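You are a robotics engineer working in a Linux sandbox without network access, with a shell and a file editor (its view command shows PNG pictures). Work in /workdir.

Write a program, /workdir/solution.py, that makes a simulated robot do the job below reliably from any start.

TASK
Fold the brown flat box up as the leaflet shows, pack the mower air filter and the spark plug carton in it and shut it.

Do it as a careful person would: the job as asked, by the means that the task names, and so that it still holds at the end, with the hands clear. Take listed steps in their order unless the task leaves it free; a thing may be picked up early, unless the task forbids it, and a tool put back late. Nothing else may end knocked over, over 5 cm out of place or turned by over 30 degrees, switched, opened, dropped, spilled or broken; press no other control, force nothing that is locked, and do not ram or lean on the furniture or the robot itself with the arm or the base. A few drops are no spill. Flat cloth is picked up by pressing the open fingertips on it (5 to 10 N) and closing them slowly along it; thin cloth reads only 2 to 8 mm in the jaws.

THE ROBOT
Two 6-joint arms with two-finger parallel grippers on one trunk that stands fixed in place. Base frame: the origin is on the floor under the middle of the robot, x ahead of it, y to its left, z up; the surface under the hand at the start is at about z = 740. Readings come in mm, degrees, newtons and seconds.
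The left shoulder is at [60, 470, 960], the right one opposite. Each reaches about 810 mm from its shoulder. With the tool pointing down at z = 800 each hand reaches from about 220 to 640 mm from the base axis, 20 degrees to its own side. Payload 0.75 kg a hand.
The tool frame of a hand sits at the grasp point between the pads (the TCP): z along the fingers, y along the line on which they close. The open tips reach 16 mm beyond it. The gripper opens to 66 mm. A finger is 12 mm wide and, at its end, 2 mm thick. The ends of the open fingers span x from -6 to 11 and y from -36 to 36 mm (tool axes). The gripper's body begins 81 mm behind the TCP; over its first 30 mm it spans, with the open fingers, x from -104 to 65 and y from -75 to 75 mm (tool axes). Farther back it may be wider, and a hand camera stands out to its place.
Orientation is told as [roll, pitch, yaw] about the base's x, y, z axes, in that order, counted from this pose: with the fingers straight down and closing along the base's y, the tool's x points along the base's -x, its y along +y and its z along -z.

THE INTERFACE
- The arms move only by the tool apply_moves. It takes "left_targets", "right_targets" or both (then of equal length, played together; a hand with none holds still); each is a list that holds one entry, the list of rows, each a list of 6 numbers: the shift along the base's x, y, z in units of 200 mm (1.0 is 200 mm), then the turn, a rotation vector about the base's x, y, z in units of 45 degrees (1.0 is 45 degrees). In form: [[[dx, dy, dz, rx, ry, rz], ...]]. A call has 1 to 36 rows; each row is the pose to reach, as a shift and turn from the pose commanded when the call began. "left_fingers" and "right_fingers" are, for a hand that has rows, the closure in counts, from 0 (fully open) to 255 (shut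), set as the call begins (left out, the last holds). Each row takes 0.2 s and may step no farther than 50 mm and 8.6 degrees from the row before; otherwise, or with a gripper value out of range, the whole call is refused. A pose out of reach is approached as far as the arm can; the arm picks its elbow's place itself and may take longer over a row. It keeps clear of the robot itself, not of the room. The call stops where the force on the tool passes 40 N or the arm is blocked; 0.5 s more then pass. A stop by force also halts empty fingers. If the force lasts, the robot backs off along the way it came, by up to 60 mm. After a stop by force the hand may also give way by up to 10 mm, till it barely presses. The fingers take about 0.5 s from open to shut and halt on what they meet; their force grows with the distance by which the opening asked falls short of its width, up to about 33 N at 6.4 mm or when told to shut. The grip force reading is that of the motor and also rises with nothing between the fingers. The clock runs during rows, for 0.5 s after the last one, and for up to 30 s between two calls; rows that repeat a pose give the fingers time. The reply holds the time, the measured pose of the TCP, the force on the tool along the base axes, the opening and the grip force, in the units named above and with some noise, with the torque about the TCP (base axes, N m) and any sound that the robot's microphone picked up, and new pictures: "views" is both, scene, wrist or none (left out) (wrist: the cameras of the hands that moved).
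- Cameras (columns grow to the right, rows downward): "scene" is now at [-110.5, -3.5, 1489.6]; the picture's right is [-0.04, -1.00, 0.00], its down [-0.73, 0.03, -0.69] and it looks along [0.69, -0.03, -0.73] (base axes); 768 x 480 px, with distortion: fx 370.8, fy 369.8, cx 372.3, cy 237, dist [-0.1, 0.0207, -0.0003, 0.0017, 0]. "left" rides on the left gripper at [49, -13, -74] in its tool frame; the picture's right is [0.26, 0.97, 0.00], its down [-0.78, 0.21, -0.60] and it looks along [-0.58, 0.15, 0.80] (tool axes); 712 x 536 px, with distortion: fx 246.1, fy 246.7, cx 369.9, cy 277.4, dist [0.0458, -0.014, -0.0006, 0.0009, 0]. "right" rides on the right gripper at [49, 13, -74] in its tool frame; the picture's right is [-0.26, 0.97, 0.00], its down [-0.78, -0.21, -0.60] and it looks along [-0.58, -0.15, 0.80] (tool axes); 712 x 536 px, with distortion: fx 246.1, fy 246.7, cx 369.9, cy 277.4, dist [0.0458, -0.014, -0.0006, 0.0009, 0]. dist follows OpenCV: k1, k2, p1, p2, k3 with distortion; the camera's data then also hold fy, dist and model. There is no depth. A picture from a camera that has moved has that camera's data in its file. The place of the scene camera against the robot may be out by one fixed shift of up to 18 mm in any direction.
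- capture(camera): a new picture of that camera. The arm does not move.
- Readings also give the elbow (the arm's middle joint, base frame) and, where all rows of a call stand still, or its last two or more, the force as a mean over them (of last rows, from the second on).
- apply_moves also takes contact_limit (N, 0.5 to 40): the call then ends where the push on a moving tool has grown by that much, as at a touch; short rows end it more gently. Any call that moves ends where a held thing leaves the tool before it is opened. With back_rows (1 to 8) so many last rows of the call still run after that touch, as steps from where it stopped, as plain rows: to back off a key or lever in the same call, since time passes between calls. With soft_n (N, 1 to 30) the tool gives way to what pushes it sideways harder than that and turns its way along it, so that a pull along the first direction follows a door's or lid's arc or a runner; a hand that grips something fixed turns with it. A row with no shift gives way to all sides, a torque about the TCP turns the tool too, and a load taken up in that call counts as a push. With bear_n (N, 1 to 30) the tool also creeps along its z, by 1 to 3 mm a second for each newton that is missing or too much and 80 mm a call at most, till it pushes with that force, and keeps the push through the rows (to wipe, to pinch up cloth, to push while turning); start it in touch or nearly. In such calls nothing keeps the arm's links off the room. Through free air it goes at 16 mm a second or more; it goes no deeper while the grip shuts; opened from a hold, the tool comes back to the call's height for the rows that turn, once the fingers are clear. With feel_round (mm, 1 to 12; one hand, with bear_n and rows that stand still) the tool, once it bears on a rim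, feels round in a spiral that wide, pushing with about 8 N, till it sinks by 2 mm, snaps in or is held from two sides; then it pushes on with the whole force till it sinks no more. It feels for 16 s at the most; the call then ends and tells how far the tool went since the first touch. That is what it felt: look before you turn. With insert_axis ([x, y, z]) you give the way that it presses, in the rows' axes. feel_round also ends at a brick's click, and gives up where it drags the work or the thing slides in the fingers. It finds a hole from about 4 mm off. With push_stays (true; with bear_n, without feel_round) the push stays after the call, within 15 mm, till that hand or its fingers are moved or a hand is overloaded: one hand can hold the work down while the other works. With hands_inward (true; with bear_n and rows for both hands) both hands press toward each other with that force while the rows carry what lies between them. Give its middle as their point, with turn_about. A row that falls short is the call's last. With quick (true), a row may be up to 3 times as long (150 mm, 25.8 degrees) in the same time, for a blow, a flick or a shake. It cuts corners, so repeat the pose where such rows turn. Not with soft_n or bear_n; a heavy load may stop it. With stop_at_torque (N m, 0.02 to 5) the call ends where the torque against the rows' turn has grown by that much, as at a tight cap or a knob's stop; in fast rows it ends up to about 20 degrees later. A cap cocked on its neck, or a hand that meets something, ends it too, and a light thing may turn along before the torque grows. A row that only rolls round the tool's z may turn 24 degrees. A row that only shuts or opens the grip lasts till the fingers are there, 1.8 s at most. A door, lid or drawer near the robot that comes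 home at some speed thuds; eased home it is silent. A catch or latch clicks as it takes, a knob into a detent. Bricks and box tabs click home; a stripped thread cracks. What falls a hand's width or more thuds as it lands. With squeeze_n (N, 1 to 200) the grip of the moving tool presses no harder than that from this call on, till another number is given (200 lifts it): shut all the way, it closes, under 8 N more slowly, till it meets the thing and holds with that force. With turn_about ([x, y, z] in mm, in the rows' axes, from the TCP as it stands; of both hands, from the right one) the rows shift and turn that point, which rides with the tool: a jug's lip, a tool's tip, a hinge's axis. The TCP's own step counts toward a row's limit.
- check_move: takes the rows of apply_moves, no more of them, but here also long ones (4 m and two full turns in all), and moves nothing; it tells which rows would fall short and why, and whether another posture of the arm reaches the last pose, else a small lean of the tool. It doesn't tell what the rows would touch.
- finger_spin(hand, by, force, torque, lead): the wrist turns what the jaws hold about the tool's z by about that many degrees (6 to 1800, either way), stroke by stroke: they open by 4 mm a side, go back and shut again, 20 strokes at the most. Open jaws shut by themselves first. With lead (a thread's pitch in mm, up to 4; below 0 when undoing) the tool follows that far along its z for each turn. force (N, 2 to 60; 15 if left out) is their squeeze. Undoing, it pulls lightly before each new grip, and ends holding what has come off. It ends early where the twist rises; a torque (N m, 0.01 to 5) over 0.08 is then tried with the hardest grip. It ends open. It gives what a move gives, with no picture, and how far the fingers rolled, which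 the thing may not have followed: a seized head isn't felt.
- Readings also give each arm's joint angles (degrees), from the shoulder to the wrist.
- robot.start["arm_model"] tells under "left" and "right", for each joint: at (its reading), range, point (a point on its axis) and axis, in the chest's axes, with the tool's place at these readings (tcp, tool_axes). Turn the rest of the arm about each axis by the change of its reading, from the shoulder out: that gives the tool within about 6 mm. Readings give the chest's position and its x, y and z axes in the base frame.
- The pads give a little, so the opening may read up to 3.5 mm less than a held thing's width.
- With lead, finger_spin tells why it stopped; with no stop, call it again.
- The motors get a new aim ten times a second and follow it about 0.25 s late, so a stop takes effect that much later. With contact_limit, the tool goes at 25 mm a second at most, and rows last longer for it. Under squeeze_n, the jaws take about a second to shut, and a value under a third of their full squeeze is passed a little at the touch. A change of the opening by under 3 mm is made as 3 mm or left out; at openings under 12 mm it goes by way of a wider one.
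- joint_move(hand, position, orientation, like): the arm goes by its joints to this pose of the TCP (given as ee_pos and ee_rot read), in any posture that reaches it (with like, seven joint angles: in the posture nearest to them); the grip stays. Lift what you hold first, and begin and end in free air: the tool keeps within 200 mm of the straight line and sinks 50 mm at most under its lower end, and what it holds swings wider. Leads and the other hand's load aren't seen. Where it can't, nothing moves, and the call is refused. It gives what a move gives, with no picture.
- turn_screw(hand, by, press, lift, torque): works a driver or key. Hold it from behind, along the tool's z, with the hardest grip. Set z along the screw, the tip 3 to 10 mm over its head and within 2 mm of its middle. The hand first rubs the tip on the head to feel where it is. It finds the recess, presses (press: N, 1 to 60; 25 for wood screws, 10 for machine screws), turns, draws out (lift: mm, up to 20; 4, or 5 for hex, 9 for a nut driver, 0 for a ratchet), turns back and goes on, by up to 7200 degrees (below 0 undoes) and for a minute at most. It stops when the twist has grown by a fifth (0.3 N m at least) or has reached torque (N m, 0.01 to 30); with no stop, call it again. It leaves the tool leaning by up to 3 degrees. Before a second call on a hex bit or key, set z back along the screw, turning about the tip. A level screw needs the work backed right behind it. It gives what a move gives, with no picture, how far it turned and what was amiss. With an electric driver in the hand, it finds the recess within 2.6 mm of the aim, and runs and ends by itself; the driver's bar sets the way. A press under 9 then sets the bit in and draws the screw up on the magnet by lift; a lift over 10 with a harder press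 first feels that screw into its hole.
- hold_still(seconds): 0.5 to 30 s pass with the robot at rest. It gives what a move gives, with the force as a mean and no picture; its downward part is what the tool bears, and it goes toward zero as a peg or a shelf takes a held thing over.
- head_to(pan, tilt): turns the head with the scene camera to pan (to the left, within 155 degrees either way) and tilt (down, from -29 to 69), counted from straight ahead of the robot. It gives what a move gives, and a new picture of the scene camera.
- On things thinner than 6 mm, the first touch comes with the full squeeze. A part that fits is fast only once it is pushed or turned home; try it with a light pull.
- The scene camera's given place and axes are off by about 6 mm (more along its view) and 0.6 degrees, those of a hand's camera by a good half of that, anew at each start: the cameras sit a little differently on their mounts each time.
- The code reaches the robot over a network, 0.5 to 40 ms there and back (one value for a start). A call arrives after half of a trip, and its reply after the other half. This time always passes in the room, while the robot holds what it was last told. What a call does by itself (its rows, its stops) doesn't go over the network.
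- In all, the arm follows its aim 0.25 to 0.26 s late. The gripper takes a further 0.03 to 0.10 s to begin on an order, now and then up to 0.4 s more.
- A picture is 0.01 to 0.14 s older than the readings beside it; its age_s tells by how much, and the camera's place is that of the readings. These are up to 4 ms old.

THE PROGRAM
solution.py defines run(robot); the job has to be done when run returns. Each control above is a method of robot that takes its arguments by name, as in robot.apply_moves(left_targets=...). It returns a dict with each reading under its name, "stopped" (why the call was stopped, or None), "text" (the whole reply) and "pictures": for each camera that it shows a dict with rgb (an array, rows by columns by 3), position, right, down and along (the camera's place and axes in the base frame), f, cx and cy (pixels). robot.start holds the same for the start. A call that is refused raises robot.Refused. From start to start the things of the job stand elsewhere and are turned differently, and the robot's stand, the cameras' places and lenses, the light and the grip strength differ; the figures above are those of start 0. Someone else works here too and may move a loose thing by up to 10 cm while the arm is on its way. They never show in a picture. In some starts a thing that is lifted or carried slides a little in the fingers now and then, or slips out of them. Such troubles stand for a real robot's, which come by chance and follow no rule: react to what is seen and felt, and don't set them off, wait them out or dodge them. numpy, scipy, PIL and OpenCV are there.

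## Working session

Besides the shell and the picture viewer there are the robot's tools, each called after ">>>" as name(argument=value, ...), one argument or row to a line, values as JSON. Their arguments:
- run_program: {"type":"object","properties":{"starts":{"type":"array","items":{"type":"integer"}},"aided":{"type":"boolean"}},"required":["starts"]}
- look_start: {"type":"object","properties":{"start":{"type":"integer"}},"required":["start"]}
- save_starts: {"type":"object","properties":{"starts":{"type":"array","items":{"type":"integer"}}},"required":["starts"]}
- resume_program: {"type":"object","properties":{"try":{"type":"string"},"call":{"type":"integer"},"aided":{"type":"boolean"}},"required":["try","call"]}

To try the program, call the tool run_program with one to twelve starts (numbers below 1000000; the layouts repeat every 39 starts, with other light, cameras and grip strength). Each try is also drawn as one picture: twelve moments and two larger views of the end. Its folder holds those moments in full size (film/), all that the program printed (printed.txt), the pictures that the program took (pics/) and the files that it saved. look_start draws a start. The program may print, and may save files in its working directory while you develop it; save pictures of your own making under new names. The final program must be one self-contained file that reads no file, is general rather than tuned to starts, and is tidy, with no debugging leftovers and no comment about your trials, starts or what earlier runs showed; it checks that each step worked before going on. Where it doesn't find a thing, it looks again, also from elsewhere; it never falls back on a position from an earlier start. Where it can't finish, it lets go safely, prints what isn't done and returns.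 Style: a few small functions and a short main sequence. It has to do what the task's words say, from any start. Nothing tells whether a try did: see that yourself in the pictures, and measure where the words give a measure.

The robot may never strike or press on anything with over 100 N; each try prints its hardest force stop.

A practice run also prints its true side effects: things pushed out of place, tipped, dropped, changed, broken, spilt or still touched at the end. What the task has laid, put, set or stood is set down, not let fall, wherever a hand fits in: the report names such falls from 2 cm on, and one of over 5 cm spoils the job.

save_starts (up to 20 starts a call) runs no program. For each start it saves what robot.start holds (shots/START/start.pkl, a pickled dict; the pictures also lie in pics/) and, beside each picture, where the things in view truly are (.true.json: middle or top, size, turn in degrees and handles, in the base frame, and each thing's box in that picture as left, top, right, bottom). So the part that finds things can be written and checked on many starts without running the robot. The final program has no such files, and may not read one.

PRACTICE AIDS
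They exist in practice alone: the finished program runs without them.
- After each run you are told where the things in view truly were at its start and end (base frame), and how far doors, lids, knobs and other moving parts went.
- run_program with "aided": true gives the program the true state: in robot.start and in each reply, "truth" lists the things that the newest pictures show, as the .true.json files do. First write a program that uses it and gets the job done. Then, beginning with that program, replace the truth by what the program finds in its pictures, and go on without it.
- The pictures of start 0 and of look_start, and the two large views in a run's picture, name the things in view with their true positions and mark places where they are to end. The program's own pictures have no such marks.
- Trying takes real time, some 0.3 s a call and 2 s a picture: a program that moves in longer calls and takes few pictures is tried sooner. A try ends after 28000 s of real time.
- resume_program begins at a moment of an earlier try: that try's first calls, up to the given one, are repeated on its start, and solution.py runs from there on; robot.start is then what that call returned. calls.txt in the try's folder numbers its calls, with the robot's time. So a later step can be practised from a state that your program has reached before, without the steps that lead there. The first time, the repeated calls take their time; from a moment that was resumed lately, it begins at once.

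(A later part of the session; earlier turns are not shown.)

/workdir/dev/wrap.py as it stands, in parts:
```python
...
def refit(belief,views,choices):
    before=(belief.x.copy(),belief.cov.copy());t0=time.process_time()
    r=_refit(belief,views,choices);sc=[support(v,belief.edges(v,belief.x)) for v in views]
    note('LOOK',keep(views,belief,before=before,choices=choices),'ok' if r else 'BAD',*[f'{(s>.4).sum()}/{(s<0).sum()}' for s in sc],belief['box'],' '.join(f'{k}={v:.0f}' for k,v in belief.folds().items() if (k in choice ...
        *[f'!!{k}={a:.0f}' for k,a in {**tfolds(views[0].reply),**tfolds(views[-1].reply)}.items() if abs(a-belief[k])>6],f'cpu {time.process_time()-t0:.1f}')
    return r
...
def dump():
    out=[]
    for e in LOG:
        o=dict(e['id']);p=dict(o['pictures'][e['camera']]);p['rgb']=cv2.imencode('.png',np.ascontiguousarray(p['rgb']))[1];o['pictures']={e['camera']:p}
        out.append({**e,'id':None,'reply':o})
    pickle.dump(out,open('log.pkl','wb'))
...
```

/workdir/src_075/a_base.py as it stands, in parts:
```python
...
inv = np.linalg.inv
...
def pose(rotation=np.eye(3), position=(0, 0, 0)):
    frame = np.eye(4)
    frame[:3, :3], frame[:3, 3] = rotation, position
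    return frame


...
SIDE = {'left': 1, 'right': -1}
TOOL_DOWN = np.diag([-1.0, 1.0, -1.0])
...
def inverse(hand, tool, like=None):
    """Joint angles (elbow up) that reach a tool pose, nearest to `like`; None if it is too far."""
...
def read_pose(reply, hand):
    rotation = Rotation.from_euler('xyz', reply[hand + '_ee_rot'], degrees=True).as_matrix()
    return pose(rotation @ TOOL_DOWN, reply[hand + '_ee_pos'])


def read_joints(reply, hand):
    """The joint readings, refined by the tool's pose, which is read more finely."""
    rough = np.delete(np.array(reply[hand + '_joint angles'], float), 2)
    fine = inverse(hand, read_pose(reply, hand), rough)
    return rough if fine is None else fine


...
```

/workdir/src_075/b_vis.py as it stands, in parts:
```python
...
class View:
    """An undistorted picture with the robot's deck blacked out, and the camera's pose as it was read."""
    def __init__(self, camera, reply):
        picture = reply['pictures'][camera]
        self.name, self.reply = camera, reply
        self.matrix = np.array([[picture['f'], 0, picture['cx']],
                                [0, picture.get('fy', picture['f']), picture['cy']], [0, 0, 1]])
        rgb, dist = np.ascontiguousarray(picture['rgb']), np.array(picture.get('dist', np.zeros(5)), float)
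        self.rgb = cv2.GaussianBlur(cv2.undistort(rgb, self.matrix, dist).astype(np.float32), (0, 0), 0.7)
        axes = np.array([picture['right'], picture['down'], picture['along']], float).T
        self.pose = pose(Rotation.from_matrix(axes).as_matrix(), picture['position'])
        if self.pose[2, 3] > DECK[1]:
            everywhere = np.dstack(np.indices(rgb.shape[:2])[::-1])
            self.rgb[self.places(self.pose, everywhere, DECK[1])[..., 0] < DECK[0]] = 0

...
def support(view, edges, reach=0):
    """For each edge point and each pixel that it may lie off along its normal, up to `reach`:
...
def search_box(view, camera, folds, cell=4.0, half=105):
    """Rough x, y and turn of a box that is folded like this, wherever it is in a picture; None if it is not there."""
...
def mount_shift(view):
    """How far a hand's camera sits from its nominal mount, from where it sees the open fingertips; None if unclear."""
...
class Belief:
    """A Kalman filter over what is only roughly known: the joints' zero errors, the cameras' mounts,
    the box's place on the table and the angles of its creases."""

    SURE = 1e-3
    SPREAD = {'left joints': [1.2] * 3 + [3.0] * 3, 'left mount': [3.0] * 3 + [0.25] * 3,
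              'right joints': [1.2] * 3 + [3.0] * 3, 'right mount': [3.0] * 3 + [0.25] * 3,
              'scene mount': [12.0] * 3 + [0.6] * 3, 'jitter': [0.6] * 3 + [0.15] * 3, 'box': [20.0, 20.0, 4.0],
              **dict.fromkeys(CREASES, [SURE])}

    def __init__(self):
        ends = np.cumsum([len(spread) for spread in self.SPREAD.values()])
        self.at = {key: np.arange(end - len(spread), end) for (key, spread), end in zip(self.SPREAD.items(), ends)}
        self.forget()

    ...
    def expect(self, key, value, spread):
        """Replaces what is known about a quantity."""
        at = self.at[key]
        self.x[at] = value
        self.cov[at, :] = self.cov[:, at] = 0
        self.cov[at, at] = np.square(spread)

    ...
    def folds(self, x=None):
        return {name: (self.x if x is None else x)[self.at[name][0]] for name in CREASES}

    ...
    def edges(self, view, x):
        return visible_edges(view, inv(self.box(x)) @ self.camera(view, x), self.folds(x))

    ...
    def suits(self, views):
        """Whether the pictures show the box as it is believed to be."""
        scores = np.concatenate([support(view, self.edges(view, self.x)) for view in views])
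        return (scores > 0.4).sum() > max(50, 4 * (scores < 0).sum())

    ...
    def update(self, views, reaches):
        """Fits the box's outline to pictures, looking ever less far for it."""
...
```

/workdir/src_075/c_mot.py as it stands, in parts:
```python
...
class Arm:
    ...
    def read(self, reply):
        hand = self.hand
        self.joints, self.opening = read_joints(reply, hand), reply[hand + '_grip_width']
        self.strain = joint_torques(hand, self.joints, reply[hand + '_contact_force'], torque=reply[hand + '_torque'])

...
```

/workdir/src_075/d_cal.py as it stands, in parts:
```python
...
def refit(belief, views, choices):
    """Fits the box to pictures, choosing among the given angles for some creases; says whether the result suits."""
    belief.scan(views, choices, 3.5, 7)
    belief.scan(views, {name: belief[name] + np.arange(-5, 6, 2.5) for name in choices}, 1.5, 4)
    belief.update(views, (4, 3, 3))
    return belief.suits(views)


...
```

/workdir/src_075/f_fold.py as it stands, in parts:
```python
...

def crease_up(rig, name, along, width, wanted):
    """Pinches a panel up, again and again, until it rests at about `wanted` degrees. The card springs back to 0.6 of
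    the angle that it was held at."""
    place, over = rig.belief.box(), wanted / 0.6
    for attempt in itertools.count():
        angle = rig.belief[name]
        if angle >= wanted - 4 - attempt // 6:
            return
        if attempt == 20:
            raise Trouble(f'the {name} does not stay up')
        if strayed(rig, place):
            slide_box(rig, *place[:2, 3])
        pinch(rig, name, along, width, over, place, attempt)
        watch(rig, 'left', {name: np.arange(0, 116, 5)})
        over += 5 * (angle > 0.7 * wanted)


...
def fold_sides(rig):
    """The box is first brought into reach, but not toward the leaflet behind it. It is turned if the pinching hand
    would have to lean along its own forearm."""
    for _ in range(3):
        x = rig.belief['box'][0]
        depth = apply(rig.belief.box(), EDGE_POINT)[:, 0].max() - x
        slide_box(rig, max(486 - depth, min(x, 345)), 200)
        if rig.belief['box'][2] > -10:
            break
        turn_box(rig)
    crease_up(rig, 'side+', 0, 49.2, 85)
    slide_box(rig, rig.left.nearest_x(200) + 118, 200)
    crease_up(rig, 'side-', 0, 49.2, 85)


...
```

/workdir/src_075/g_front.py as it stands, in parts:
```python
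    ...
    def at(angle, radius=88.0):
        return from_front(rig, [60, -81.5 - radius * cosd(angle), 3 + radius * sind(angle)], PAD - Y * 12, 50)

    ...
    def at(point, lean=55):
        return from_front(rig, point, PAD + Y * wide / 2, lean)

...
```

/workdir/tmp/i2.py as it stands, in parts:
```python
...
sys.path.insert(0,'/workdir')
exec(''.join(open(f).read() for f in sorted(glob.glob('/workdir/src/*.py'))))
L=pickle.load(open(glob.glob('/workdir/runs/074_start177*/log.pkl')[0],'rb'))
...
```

```bash
cd /workdir; cat > dev/rec.py <<'E'
# rebuilds views from a run's pics (no log needed)
import sys,pickle,glob,json,cv2,numpy as np
exec(''.join(open(f).read() for f in sorted(glob.glob('/workdir/src/*.py'))))
np.set_printoptions(precision=1,suppress=True,linewidth=220)
S0=pickle.load(open(sorted(glob.glob('/workdir/shots/*/start.pkl'))[0],'rb'))
MOUNT={h:inv(read_pose(S0,h))@View(h,S0).pose for h in SIDE}
def load(run,n):
    f=glob.glob(f'/workdir/runs/{run}*/pics/{n:03d}_*.png')[0];cam=f.split('_')[-1][:-4]
    p=json.load(open(f[:-4]+'.json'));p['rgb']=cv2.imread(f)[...,::-1].copy()
    r={'pictures':{cam:p}}
    if cam!='scene':
        T=View(cam,r).pose@inv(MOUNT[cam]);q=inverse(cam,T)
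        r[cam+'_ee_pos']=T[:3,3];r[cam+'_ee_rot']=Rotation.from_matrix(T[:3,:3]@TOOL_DOWN).as_euler('xyz',degrees=True);r[cam+'_joint angles']=np.insert(q,2,0)
    return View(cam,r)
def calibrated(run,scene=4,left=(5,7,10,13,15,18),right=(21,24,26,29,31,34)):
    b=Belief();v=load(run,scene);b.expect('box',search_box(v,v.pose,{}),[20,20,4]);b.update([v],(28,18,12,7,7))
    for h,ns in (('left',left),('right',right)):
        s=mount_shift(load(run,ns[0]))
        if s is not None: b.expect(h+' mount',[*s,0,0,0],[0.7,0.7,1.0,.25,.25,.25])
        for c,n in enumerate(ns[1:]):
            v=load(run,n);b.update([v],(38,24,12,6,3,3) if c<3 else (12,6,3,3));print(n,b.suits([v]),end=' ')
        print(h,s,b[h+' joints'],b[h+' mount'],b['box'])
    for k in ('left joints','left mount','right joints','right mount'): b.expect(k,b[k],b.SURE)
    return b
def overlay(b,v):
    im=v.rgb.clip(0,255).astype(np.uint8)[...,::-1].copy();e=b.edges(v,b.x);s=support(v,e)[:,0]
    for p,k in zip(e.pixels,s): cv2.circle(im,tuple(p.round().astype(int)),1,(0,255,0) if k>.4 else (0,0,255) if k<0 else (255,255,0),-1)
    return im
def look(b,run,ns,choices={},tag=''):
    vs=[load(run,n) for n in ns];ok=refit(b,vs,choices);sc=[support(v,b.edges(v,b.x)) for v in vs]
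    print(ns,tag,'ok' if ok else 'BAD',*[f'{(s>.4).sum()}/{(s<0).sum()}' for s in sc],b['box'],{k:round(a) for k,a in b.folds().items() if abs(a)>1});return vs
E
cat > tmp/r200.py <<'E'
exec(open('/workdir/dev/rec.py').read())
R='075_start200';b=calibrated(R);A=np.arange(0,116,5);E=np.arange(-15,116,5)
for n in (114,134,156,176): look(b,R,(n,n+1),{'side+':A})
b.expect('box',[391,200,0],[3,3,2]);look(b,R,(185,186))
for n in (199,217,240,259,279,299): look(b,R,(n,n+1),{'side-':A})
b.expect('box',[366,200,0],[3,3,2]);look(b,R,(313,314))
for n,k in ((336,'front ear+'),(348,'back ear+'),(367,'front ear-'),(378,'back ear-')):
    b.expect(k,85,4);look(b,R,(n,n+1),{k:E})
b.expect('box',[310,95,0],[3,3,2]);look(b,R,(389,390))
T=[]
for n in (408,429):
    vs=look(b,R,(n,n+1),{'front':np.arange(0,71,5)});T+=[overlay(b,v) for v in vs]
vs=look(b,R,(437,438));T+=[overlay(b,v) for v in vs]
pickle.dump((b.x,b.cov),open('/workdir/tmp/b200.pkl','wb'))
cv2.imwrite('/workdir/tmp/v.png',np.vstack([np.hstack([cv2.resize(t[140:340,200:480],(712,536)) for t in T[::2]]),np.hstack(T[1::2])]))
E
python3 tmp/r200.py
```

```text
7 True 10 True 13 True 15 True 18 True left [-1.3  0.4 -2.7] [-0.4  0.1 -0.3  2.3 -1.2 -1.1] [-1.4  0.3 -3.2  0.   0.   0. ] [347.1 193.9  29. ]
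24 True 26 True 29 True 31 True 34 True right [-4.9 -1.6  7.5] [-1.3 -0.2 -0.   4.  -0.6  1.1] [-4.7 -2.   7.5  0.2 -0.3  0. ] [347.4 197.3  29.1]
(114, 115)  ok 228/1 141/18 [343.8 195.3  28.7] {'side+': 9}
(134, 135)  ok 224/4 149/16 [339.8 192.6  28.5] {'side+': 27}
(156, 157)  ok 209/5 144/2 [337.6 188.9  29.2] {'side+': 65}
(176, 177)  ok 233/2 159/1 [345.2 190.4  29.7] {'side+': 81}
(185, 186)  ok 331/3 134/2 [391.3 203.5   0.6] {'side+': 82}
(199, 200)  ok 308/6 152/8 [402.6 202.3   1.9] {'side+': 82, 'side-': 8}
(217, 218)  ok 352/5 200/7 [405.7 202.    2.2] {'side+': 82, 'side-': 26}
(240, 241)  ok 358/3 209/14 [408.4 197.8   1.4] {'side+': 82, 'side-': 35}
(259, 260)  ok 375/2 192/2 [399.3 200.    0.2] {'side+': 82, 'side-': 73}
(279, 280)  ok 378/1 197/2 [398.9 200.6   0. ] {'side+': 82, 'side-': 80}
(299, 300)  ok 361/2 182/5 [400.5 199.3  -0.1] {'side+': 82, 'side-': 83}
(313, 314)  ok 360/0 132/6 [367.6 201.7  -0.1] {'side+': 82, 'side-': 84}
(336, 337)  ok 352/1 116/3 [369.2 203.9  -0.5] {'side+': 82, 'front ear+': 90, 'side-': 84}
(348, 349)  ok 375/0 139/9 [369.8 205.2  -0.4] {'side+': 82, 'front ear+': 90, 'back ear+': 90, 'side-': 84}
(367, 368)  ok 375/0 171/7 [370.5 207.6  -0.3] {'side+': 82, 'front ear+': 90, 'back ear+': 90, 'side-': 84, 'front ear-': 82}
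(378, 379)  ok 373/0 229/5 [369.7 208.2   0. ] {'side+': 82, 'front ear+': 90, 'back ear+': 90, 'side-': 84, 'front ear-': 82, 'back ear-': 87}
(389, 390)  ok 250/3 149/1 [313.3  98.1  -0.3] {'side+': 82, 'front ear+': 90, 'back ear+': 90, 'side-': 84, 'front ear-': 83, 'back ear-': 87}
(408, 409)  ok 244/3 199/0 [310.2 100.1  -0.4] {'side+': 82, 'front ear+': 90, 'back ear+': 90, 'side-': 84, 'front ear-': 83, 'back ear-': 87}
(429, 430)  ok 258/1 187/1 [309.3 105.4  -1. ] {'front': 46, 'side+': 82, 'front ear+': 90, 'back ear+': 91, 'side-': 84, 'front ear-': 83, 'back ear-': 87}
(437, 438)  ok 205/0 164/1 [309.2 104.7  -1. ] {'front': 46, 'side+': 82, 'front ear+': 90, 'back ear+': 91, 'side-': 84, 'front ear-': 83, 'back ear-': 87}
```

View /workdir/tmp/v.png

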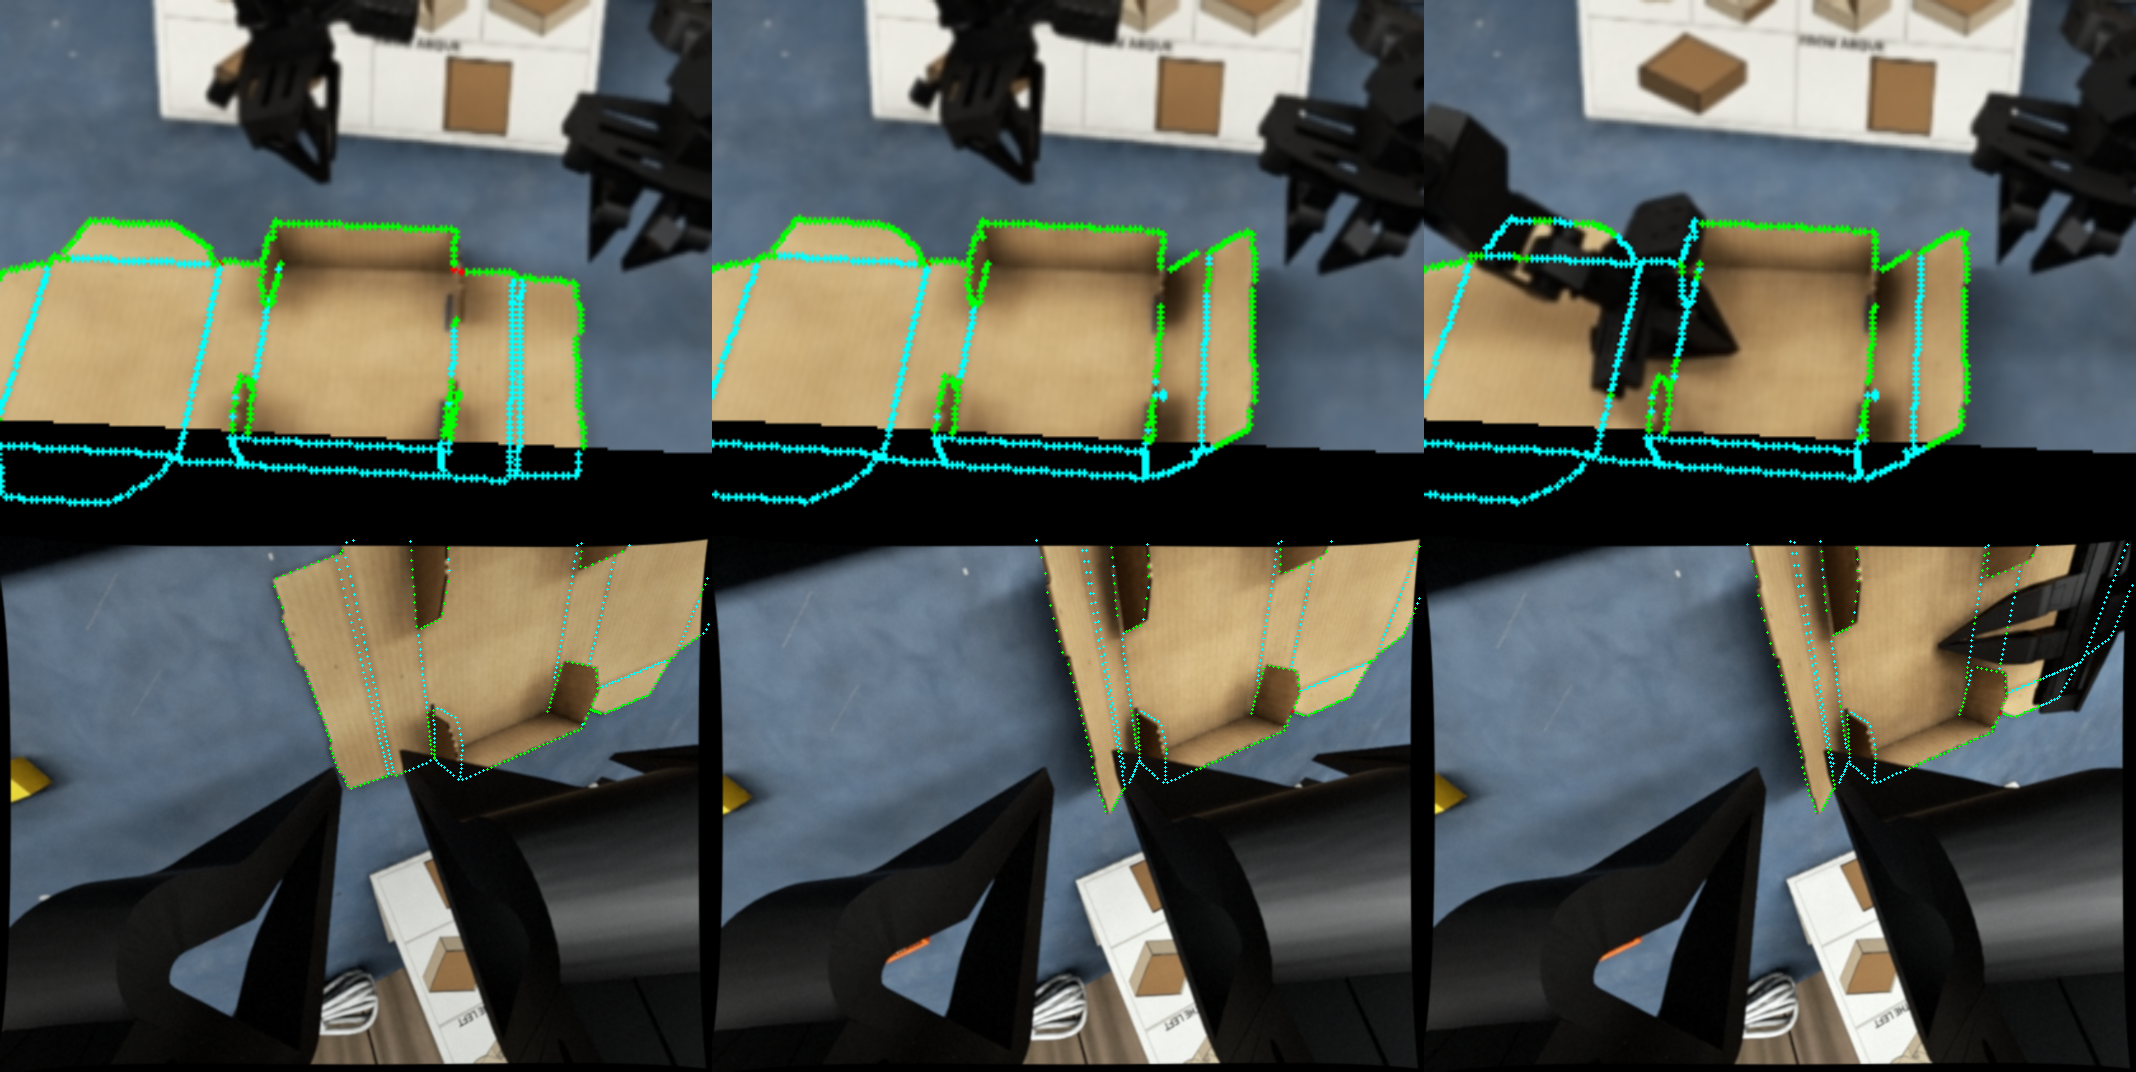

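```bash
cd /workdir; sed -n '/before push_over/,/DONE/p' runs/076_start200/log.txt | cut -c1-230; cat tmp/s6.py
```

```text
STATE before push_over  call 347 clock 739.8 real 764
  r [   0. -216.    6.] [   1. -185.   49.] e [ 1. -0. -1.] P 0 F [-3. -3.  3.] w 53.0 t 744 
  r [  2. -89.  34.] [  2. -66.  82.] e [ 2. -0. -0.] P 0 F [-3. -8.  4.] w 52.8 t 748 front=92.8 rim=12.9 inner=10.1 front ear+=105.2 side-=82.8 front ear-=117.5
  r [  2. -88.  35.] [  2. -58.  74.] e [ 2. -2.  0.] P 6 F [ 1. -3.  3.] w 49.4 t 750 rim=30.9 inner=12.1 front ear+=106.1 side-=82.0 front ear-=116.6
  r [  1. -90.  36.] [  1. -53.  60.] e [ 1. -4.  1.] P 10 F [ -3. -10.  12.] w 44.6 t 752 rim=57.4 inner=16.7 side+=81.6 front ear-=108.7
  r [ -2. -92.  32.] [ -2. -74.  84.] e [-2. -0. -2.] P 0 F [1. 1. 1.] w 55.7 t 756 front=79.0 rim=34.1 inner=5.3 side+=80.4 front ear+=87.1 front ear-=87.9
  r [  1. -86.  35.] [  0. -57.  83.] e [ 0. -1. -0.] P 0 F [-1. -2. -3.] w 55.7 t 758 front=89.4 rim=35.4 front ear+=93.2 front ear-=92.2
  r [ -1. -87.  36.] [ -1. -58.  62.] e [-1. -2.  2.] P 10 F [ 0. -1.  6.] w 38.6 t 760 front=91.2 rim=53.6 inner=13.0 side+=81.9 front ear+=98.9 front ear-=98.4
  r [ -1. -90.  33.] [ -1. -69.  51.] e [-1. -3. -1.] P 24 F [ 2.  6. 17.] w 27.2 g 9 t 761 front=80.2 rim=92.8 side+=90.0 front ear+=89.1 side-=90.0 front ear-=89.0
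  r [ -0. -90.  33.] [ -0. -51.  43.] e [-0. -5. -2.] P 12 F [-4. -9. 10.] w 40.9 t 770 front=90.5 rim=94.9 inner=14.9 side+=91.6 front ear+=97.3 side-=91.4 front ear-=96.3
  r [  0. -89.  29.] [  0. -48.  29.] e [ 0. -3. -3.] P 12 F [-3. -7.  7.] w 41.0 t 772 rim=98.7 inner=33.4 front ear+=93.1 side-=90.5 front ear-=92.7
  l [ 1. 34. 46.] e [ 1. -1. -2.] P 0 F [ 3. -2. -5.] w 0.0 t 774 front ear+=92.0 front ear-=91.6
  l [ -0.  35. 113.] e [-1.  2.  3.] P 0 F [-1.  1. -5.] w 0.0 t 776 front ear+=91.1 front ear-=90.7
  l [ 31. 307. 245.] e [0. 2. 1.] P 0 F [-0. -0. -3.] w 0.0 t 782 front ear+=90.0 front ear-=90.0
  r [  0. -83.  24.] [ -0. -45.  24.] e [-0.  1.  4.] P 3 F [-4. -7.  6.] w 38.2 t 783 B[300, 92, 741]0 inner=34.3
  r [ -0. -85.  16.] [ -0. -47.  16.] e [-0. -1. -4.] P 10 F [-3. -7.  6.] w 38.2 t 784 B[300, 93, 741]0 inner=43.8
  r [ -1. -84.  15.] [ -1. -53.  15.] e [-1.  0.  1.] P 3 F [ 4. 11.  0.] w 30.8 t 786 B[299, 92, 741]0 inner=50.9
STATE before seat_inner_wall  call 364 clock 785.6 real 818
  r [ -2. -87.  16.] [ -2. -66.  16.] e [-2.  2.  1.] P 3 F [1. 4. 0.] w 20.5 g 28 t 787 B[299, 89, 742]0t1 front=88.7 rim=90.2 inner=71.7 back=0.6 side+=89.3 side-=89.8
  r [ -1. -86.  14.] [ -2. -74.  15.] e [-1. -2. -0.] P 4 F [2. 3. 0.] w 11.6 g 30 t 789 B[299, 90, 743]0t1 front=89.5 rim=70.3 inner=104.7 back=-1.2 side-=89.0
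  r [  0. -84.  15.] [  0. -75.  14.] e [ 0. -2. -1.] P 4 F [ -4. -11.   3.] w 8.6 g 20 t 791 B[301, 92, 741]0 front=90.4 rim=73.3 inner=107.0 back=0.0 side+=88.5
  r [  0. -84.  14.] [  0. -76.  14.] e [ 0. -2. -1.] P 4 F [6. 9. 2.] w 8.6 g 19 t 792 B[301, 92, 742]0 front=89.8
HEARD click, click
  r [  1. -83.  13.] [  1. -75.  13.] e [ 1. -1. -2.] P 25 F [-2. -5. 29.] w 8.6 g 20 t 794 rim=79.9 inner=100.5
  r [  1. -81.  12.] [  1. -73.  12.] e [ 1.  1. -3.] P 0 F [-1. -1.  2.] w 8.6 g 20 t 798 B[302, 94, 742]0
  r [  1. -96.  12.] [  1. -56.  13.] e [-1.  1.  0.] P 0 F [1. 2. 0.] w 40.5 t 799 inner=99.4
  r [ -0. -99. 108.] [ -1. -58. 109.] e [-2.  1. -4.] P 0 F [ 1.  3. -3.] w 40.5 t 802 
  r [   2. -185.  154.] [   2. -147.  169.] e [ 2.  3. 12.] P 0 F [ 5.  6. -1.] w 40.5 t 805 
LOOK [46, 47] ok 231/2 221/1 [306.4  95.2  -0.3] front=88 rim=82 inner=97 side+=89 front ear+=90 side-=89 front ear-=90 | TRUE B[302, 94, 742]0  cpu 1.6
  r [  31. -514.  248.] [  31. -474.  248.] e [-1.  1.  4.] P 0 F [4. 2. 0.] w 40.5 t 810 
DONE
import sys,glob,re
# per panel: the angle after each pinch (truth), S = force stop
for run in sys.argv[1:]:
  for f in sorted(glob.glob(f'/workdir/runs/{run}*/log.txt')):
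    L=open(f).read().splitlines();res={};cur=None;tr={}
    for l in L:
        for k,v in re.findall(r'((?:side|wing)[+-]|flap)=(-?[\d.]+)',l.split('TRUE')[-1] if l.startswith('LOOK') else l): tr[k]=float(v)
        m=re.match(r'STATE before pinch (\S+)',l)
        if m: cur=m[1];st=''
        elif cur and l.startswith('STOP') and 'force' in l: st+='S'
        elif cur and l.startswith('LOOK'):
            m=re.search(re.escape(cur)+r'=(-?\d+)',l)
            res.setdefault(cur,[]).append(f"{m[1]}{st}");cur=None
    print(f.split('/')[3],' | '.join(k+' '+' '.join(v if len(v)<9 else v[:4]+['..%d..'%len(v)]+v[-3:]) for k,v in res.items()))
```

```bash
cd /workdir; cat > tmp/s7.py <<'E'
import sys,glob,re
rows=[]
for f in sorted(glob.glob('/workdir/runs/0[67]*/log.txt')):
    if f.split('/')[3]<'062': continue
    L=open(f).read().splitlines();tr={};on=0
    for l in L:
        if l.startswith('STATE before push_over') and not on: on=1;s0=(tr.get('side+'),tr.get('side-'),tr.get('front ear+'),tr.get('front ear-'));mx=0;mn=[99,99];first=None;n=0
        if l.startswith('STATE before seat') and on==1: on=2
        t=l.split('TRUE')[-1] if l.startswith('LOOK') else l
        t=re.sub(r'!![a-z +-]+=-?\d+','',t)
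        for k,v in re.findall(r'((?:front ear|side)[+-]|front|rim|inner)=(-?[\d.]+)',t):
            if not l.startswith('STATE'): tr[k]=float(v)
        if on==1 and l.startswith('  r'):
            n+=1
            if n==2: first=(tr.get('front'),tr.get('rim'),tr.get('inner'))
            mx=max(mx,tr.get('front',0));mn=[min(mn[0],tr.get('side+',99)),min(mn[1],tr.get('side-',99))]
    if on and s0[0]: rows.append((min(s0[:2]) if s0[1] else 0,f.split('/')[3],s0,'max front',mx,'min sides',mn,'first',first,n))
for r in sorted(rows): print(*r[1:])
E
python3 tmp/s7.py; python3 tmp/s6.py 074 072 068 | cut -c1-100
```

```text
068_start102 (78.0, 81.7, 87.3, 87.8) max front 96.8 min sides [75.9, 74.6] first (93.6, 12.3, 9.7) 27
067_start78 (78.3, 83.9, 87.0, 87.3) max front 93.0 min sides [78.3, 81.7] first (93.0, 13.7, 10.8) 13
072_start94 (82.6, 78.9, 86.9, 88.0) max front 93.7 min sides [81.8, 78.3] first (93.7, 13.7, 10.8) 12
067_start79 (79.0, 81.6, 87.5, 88.3) max front 93.1 min sides [79.0, 80.8] first (93.1, 12.4, 10.0) 14
072_start105 (82.9, 79.1, 87.7, 88.1) max front 93.2 min sides [82.1, 79.1] first (92.4, 11.9, 9.6) 13
074_start136 (79.3, 82.2, 87.3, 87.1) max front 93.6 min sides [79.3, 80.9] first (92.9, 12.3, 9.7) 13
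074_start162 (83.4, 79.8, 87.1, 87.0) max front 93.0 min sides [81.5, 79.1] first (93.0, 13.8, 10.9) 13
072_start113 (79.9, 80.2, 86.6, 88.3) max front 93.6 min sides [79.9, 80.2] first (93.0, 10.6, 8.4) 12
065_start60 (80.0, 82.7, 85.8, 87.0) max front 93.2 min sides [80.0, 80.9] first (93.2, 13.5, 10.5) 12
074_start157 (80.1, 80.0, 87.6, 88.8) max front 94.5 min sides [79.2, 78.5] first (93.8, 12.3, 9.7) 13
076_start200 (80.0, 83.6, 85.9, 87.9) max front 92.8 min sides [80.0, 82.0] first (92.8, 12.9, 10.1) 13
064_start46 (80.3, 82.8, 86.8, 88.1) max front 92.6 min sides [80.3, 82.2] first (92.6, 12.4, 9.9) 12
074_start161 (82.9, 80.3, 88.0, 88.6) max front 92.6 min sides [82.2, 79.7] first (92.6, 11.5, 9.1) 12
065_start54 (80.4, 80.4, 87.3, 88.0) max front 93.0 min sides [80.4, 80.4] first (93.0, 12.1, 9.8) 12
064_start75 (82.5, 80.5, 87.5, 87.4) max front 92.4 min sides [82.5, 80.5] first (92.4, 12.1, 9.6) 12
066_start70 (80.8, 82.2, 87.5, 88.1) max front 92.6 min sides [80.8, 82.2] first (92.6, 12.4, 9.8) 13
072_start111 (80.8, 81.9, 88.0, 85.3) max front 93.4 min sides [80.8, 81.1] first (93.4, 13.6, 10.7) 14
072_start116 (82.0, 80.8, 86.8, 86.1) max front 92.6 min sides [82.0, 80.8] first (92.6, 11.5, 9.0) 12
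065_start73 (81.0, 83.0, 86.6, 87.4) max front 92.2 min sides [81.0, 82.4] first (92.2, 11.3, 8.9) 12
068_start92 (81.0, 83.4, 87.1, 86.9) max front 92.4 min sides [81.0, 82.8] first (92.4, 12.7, 10.1) 13
068_start100 (81.1, 82.8, 87.2, 87.9) max front 92.3 min sides [81.1, 82.2] first (92.3, 11.5, 9.1) 13
074_start158 (83.7, 81.1, 86.6, 87.5) max front 92.5 min sides [83.0, 81.1] first (92.5, 14.0, 11.1) 14
066_start71 (82.4, 81.2, 86.4, 87.5) max front 92.5 min sides [82.4, 80.6] first (92.5, 12.3, 9.8) 13
072_start106 (83.2, 81.2, 87.3, 87.6) max front 92.5 min sides [82.6, 81.2] first (92.5, 13.0, 10.3) 12
074_start190 (84.8, 81.3, 86.4, 86.8) max front 91.6 min sides [84.2, 81.3] first (91.6, 12.6, 9.9) 14
066_start69 (81.4, 83.2, 87.4, 87.8) max front 92.6 min sides [81.4, 83.2] first (92.6, 14.3, 11.3) 13
074_start187 (83.2, 81.4, 87.3, 87.4) max front 92.4 min sides [82.5, 81.4] first (92.4, 12.6, 10.0) 13
074_start177 (81.7, 82.9, 87.2, 88.0) max front 92.7 min sides [81.7, 82.9] first (92.7, 13.8, 10.9) 13
062_start3 (84.0, 81.8, 87.1, 87.2) max front 91.9 min sides [83.4, 81.8] first (91.9, 13.0, 10.5) 12
065_start71 (82.1, 81.8, 86.6, 86.9) max front 92.3 min sides [81.5, 81.8] first (92.3, 11.6, 9.4) 19
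068_start101 (81.9, 81.8, 86.7, 86.8) max front 92.3 min sides [81.9, 81.8] first (92.3, 11.7, 9.4) 13
074_start188 (81.8, 81.9, 86.8, 87.5) max front 92.7 min sides [81.8, 81.9] first (92.7, 12.5, 9.8) 13
066_start44 (81.9, 83.2, 87.6, 87.5) max front 92.2 min sides [81.9, 83.2] first (92.2, 12.4, 9.9) 13
068_start98 (82.1, 81.9, 87.2, 87.2) max front 92.7 min sides [82.1, 81.9] first (92.7, 13.3, 10.4) 14
072_start115 (81.9, 82.0, 87.5, 87.2) max front 92.5 min sides [81.9, 82.0] first (92.5, 12.8, 10.1) 13
064_start68 (82.0, 83.6, 87.4, 87.5) max front 92.2 min sides [82.0, 83.0] first (92.2, 13.3, 10.7) 12
074_start155 (84.2, 82.0, 86.7, 87.4) max front 91.8 min sides [83.6, 82.0] first (91.8, 12.1, 9.5) 14
067_start88 (83.6, 82.1, 85.6, 87.7) max front 92.1 min sides [82.9, 82.1] first (92.1, 12.4, 9.9) 13
064_start50 (82.2, 83.9, 86.8, 87.6) max front 92.1 min sides [82.2, 83.3] first (92.1, 13.2, 10.4) 12
067_start86 (82.2, 82.9, 86.8, 87.5) max front 92.4 min sides [82.2, 82.9] first (92.4, 13.3, 10.5) 13
074_start143 (82.2, 83.4, 85.7, 88.2) max front 92.4 min sides [81.6, 82.7] first (92.4, 14.3, 11.4) 13
067_start91 (82.3, 83.7, 87.3, 87.8) max front 91.9 min sides [82.3, 83.7] first (91.9, 12.6, 10.1) 14
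065_start70 (83.4, 82.4, 87.2, 88.2) max front 92.2 min sides [83.4, 82.4] first (92.2, 13.3, 10.5) 12
067_start90 (82.6, 82.5, 87.4, 87.6) max front 92.1 min sides [82.6, 82.5] first (92.1, 13.0, 10.3) 14
068_start95 (82.5, 83.9, 86.9, 87.9) max front 92.1 min sides [81.9, 83.9] first (92.1, 12.5, 9.8) 13
067_start80 (82.8, 82.6, 87.0, 87.6) max front 92.2 min sides [82.2, 82.6] first (92.2, 12.7, 10.1) 13
067_start87 (82.7, 84.0, 85.2, 87.2) max front 91.7 min sides [82.1, 84.0] first (90.6, 17.9, 9.0) 13
068_start103 (82.8, 83.7, 87.0, 87.4) max front 92.0 min sides [82.8, 83.1] first (92.0, 13.2, 10.6) 13
065_start44 (82.9, 83.4, 86.9, 88.4) max front 92.1 min sides [82.9, 82.8] first (92.1, 13.2, 10.4) 12
074_start171 (83.6, 82.9, 87.5, 87.8) max front 92.0 min sides [82.8, 82.9] first (92.0, 13.3, 10.7) 13
062_start29 (83.6, 83.1, 87.7, 87.2) max front 63.2 min sides [83.6, 83.1] first (48.7, 0.1, 0.0) 12
065_start45 (83.3, 83.6, 86.8, 88.5) max front 93.0 min sides [82.4, 82.6] first (93.0, 16.9, 11.8) 12
074_start136 side+ -0 2 14 30 74 81 | side- 5 12 35 73 80 85 | wing+ 7 7 14 31 ..10.. 88SS 88SSS 97 
074_start143 side+ 10 11 29 70 78 83 | side- 10 10 31 70 78 85 | wing+ 5 14 31 59 91 | wing- 11 11 2
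074_start155 side+ 11 27 67 80 85 | side- 7 28 67 80 84 | wing+ 14 19 28 73 91 | wing- 11 28 70 93 |
074_start157 side+ 12 29 71 78 82 | side- 9 31 74 82 | wing+ 14 13 28 66 91 | wing- 10 18 29 73 89 1
074_start158 side+ 10 27 68 80 84 | side- 5 28 66 78 83 | wing+ 8 17 28 67 92 | wing- 10 29 73 93 | 
074_start161 side+ 3 14 28 72 80 84 | side- 10 30 73 80 82 | wing+ 15 27 25 38 66 87 94S | wing- 13 
074_start162 side+ 10 26 70 79 84 | side- 5 7 23 69 82 | wing+ 3 5 7 23 57 89 | wing- 10 10 26 71 94
074_start171 side+ 9 27 71 79 85 | side- 9 30 69 81 84 | wing+ 1 15 14 14 38 65 88 89 | wing- 10 25 
074_start177 side+ 8 39 69 81 83 | side- 9 13 31 72 80 85 | wing+ 11 14 12 22 42 68 91 | wing- 9 16 
074_start187 side+ 13 29 66 79 84 | side- 9 26 69 80 83 | wing+ 5 14 30 72 93 | wing- 11 28 58 93 | 
074_start188 side+ 11 27 67 80 83 | side- 1 6 25 69 75 83 | wing+ 14 19 28 71 92 | wing- 12 27 52 86
074_start190 side+ 10 38 63 81 81 86 | side- 12 32 69 80 84 | wing+ 11 15 30 69 92 | wing- 13 22 44 
072_start104 side+ 10 27 69 79 83 | side- 0S 0S 1S -0S ..20.. 1S 0S 1S
072_start105 side+ 10 27 68 78 83 | side- 10 28 68 81 | wing+ -1 14 31 72 92 | wing- 7 29 56 93 | fl
072_start106 side+ 10 29 70 78 84 | side- 10 25 71 80 83 | wing+ 2 14 26 56 86 90 | wing- 12 16 31 6
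072_start111 side+ 10 27 71 81 | side- 10 30 71 78 84 | wing+ 1 2 5S 12S ..9.. 69 88 93S | wing- 0S 
072_start113 side+ 13 29 64 81 81 | side- 9 28 68 82 | wing+ 16 31 64 91 | wing- 3SS -0S 0SS -0SS ..
072_start115 side+ 13 30 66 83 | side- 9 32 72 78 84 | wing+ 1 14 24 30 69 91 | wing- 11 30 74 93 | 
072_start116 side+ 10 27 65 83 | side- 10 30 72 80 83 | wing+ 0 16 31 59 91 | wing- 1SSSSS 1SS 1SS 1
072_start94 side+ 5 12 26 65 81 84 | side- 9 17 33 73 77 80 | wing+ 3 1 -0 12S ..9.. 28 67 90 | wing
068_start100 side+ 0 2 9 27 72 77 83 | side- 7 25 72 80 84 | wing+ 14 11 20 28 72 90 | wing- 8 14 27
068_start101 side+ -0 1 1 -0 ..20.. 70 74 84 | side- 5 8 7S 29 71 79 84 | wing+ 8 14 31 65 89 89 93 
068_start102 side+ 3S 5S 15 43 67 76 80 | side- 10 28 73 81 83 | wing+ 14 20 68 92 | wing- 17 24 24 
068_start103 side+ 3 12 41 72 79 84 | side- 9 30 71 80 86 | wing+ 6 14 28 73 90 | wing- 11 28 63 107
068_start92 side+ -0 0 1 0 ..14.. 45 72 83 | side- 9 30 72 80 84 | wing+ 14 30 53 92 | wing- 11 15 3
068_start94 
068_start95 side+ 1 3 11 40 70 78 83 | side- 9 25 69 79 85 | wing+ 4 14 28 69 92 | wing- 10 27 52 86
068_start98 side+ 7 26 68 79 83 | side- 9 30 69 79 83 | wing+ 5 28 56 91 | wing- 11 28 49 70 94 | fl
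```

```bash
cd /workdir; python3 - <<'E'
p='src/f_fold.py';s=open(p).read()
s=s.replace('''def crease_up(rig, name, along, width, wanted):
    """Pinches a panel up, again and again, until it rests at about `wanted` degrees. The card springs back to 0.6 of
    the angle that it was held at."""''','''def crease_up(rig, name, along, width, wanted, short=4):
    """Pinches a panel up, again and again, until it rests at `wanted` degrees or a little `short` of that.
    The card springs back to 0.6 of the angle that it was held at."""''')
s=s.replace("if angle >= wanted - 4 - attempt // 6:","if angle >= wanted - short - attempt // 6:")
s=s.replace("crease_up(rig, 'side+', 0, 49.2, 85)","crease_up(rig, 'side+', 0, 49.2, 85, short=2)").replace("crease_up(rig, 'side-', 0, 49.2, 85)","crease_up(rig, 'side-', 0, 49.2, 85, short=2)")
s=s.replace('''    would have to lean along its own forearm."""''','''    would have to lean along its own forearm. The sides must stand nearly upright, or the front wall would wedge in
    between them."""''')
open(p,'w').write(s)
E
diff src/f_fold.py src_075/f_fold.py; dev/m.sh 'steps(rig,survey,roll_front)'
```

```text
168,170c168,170
< def crease_up(rig, name, along, width, wanted, short=4):
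<     """Pinches a panel up, again and again, until it rests at `wanted` degrees or a little `short` of that.
<     The card springs back to 0.6 of the angle that it was held at."""
---
> def crease_up(rig, name, along, width, wanted):
>     """Pinches a panel up, again and again, until it rests at about `wanted` degrees. The card springs back to 0.6 of
>     the angle that it was held at."""
174c174
<         if angle >= wanted - short - attempt // 6:
---
>         if angle >= wanted - 4 - attempt // 6:
209,210c209
<     would have to lean along its own forearm. The sides must stand nearly upright, or the front wall would wedge in
<     between them."""
---
>     would have to lean along its own forearm."""
218c217
<     crease_up(rig, 'side+', 0, 49.2, 85, short=2)
---
>     crease_up(rig, 'side+', 0, 49.2, 85)
220c219
<     crease_up(rig, 'side-', 0, 49.2, 85, short=2)
---
>     crease_up(rig, 'side-', 0, 49.2, 85)
```

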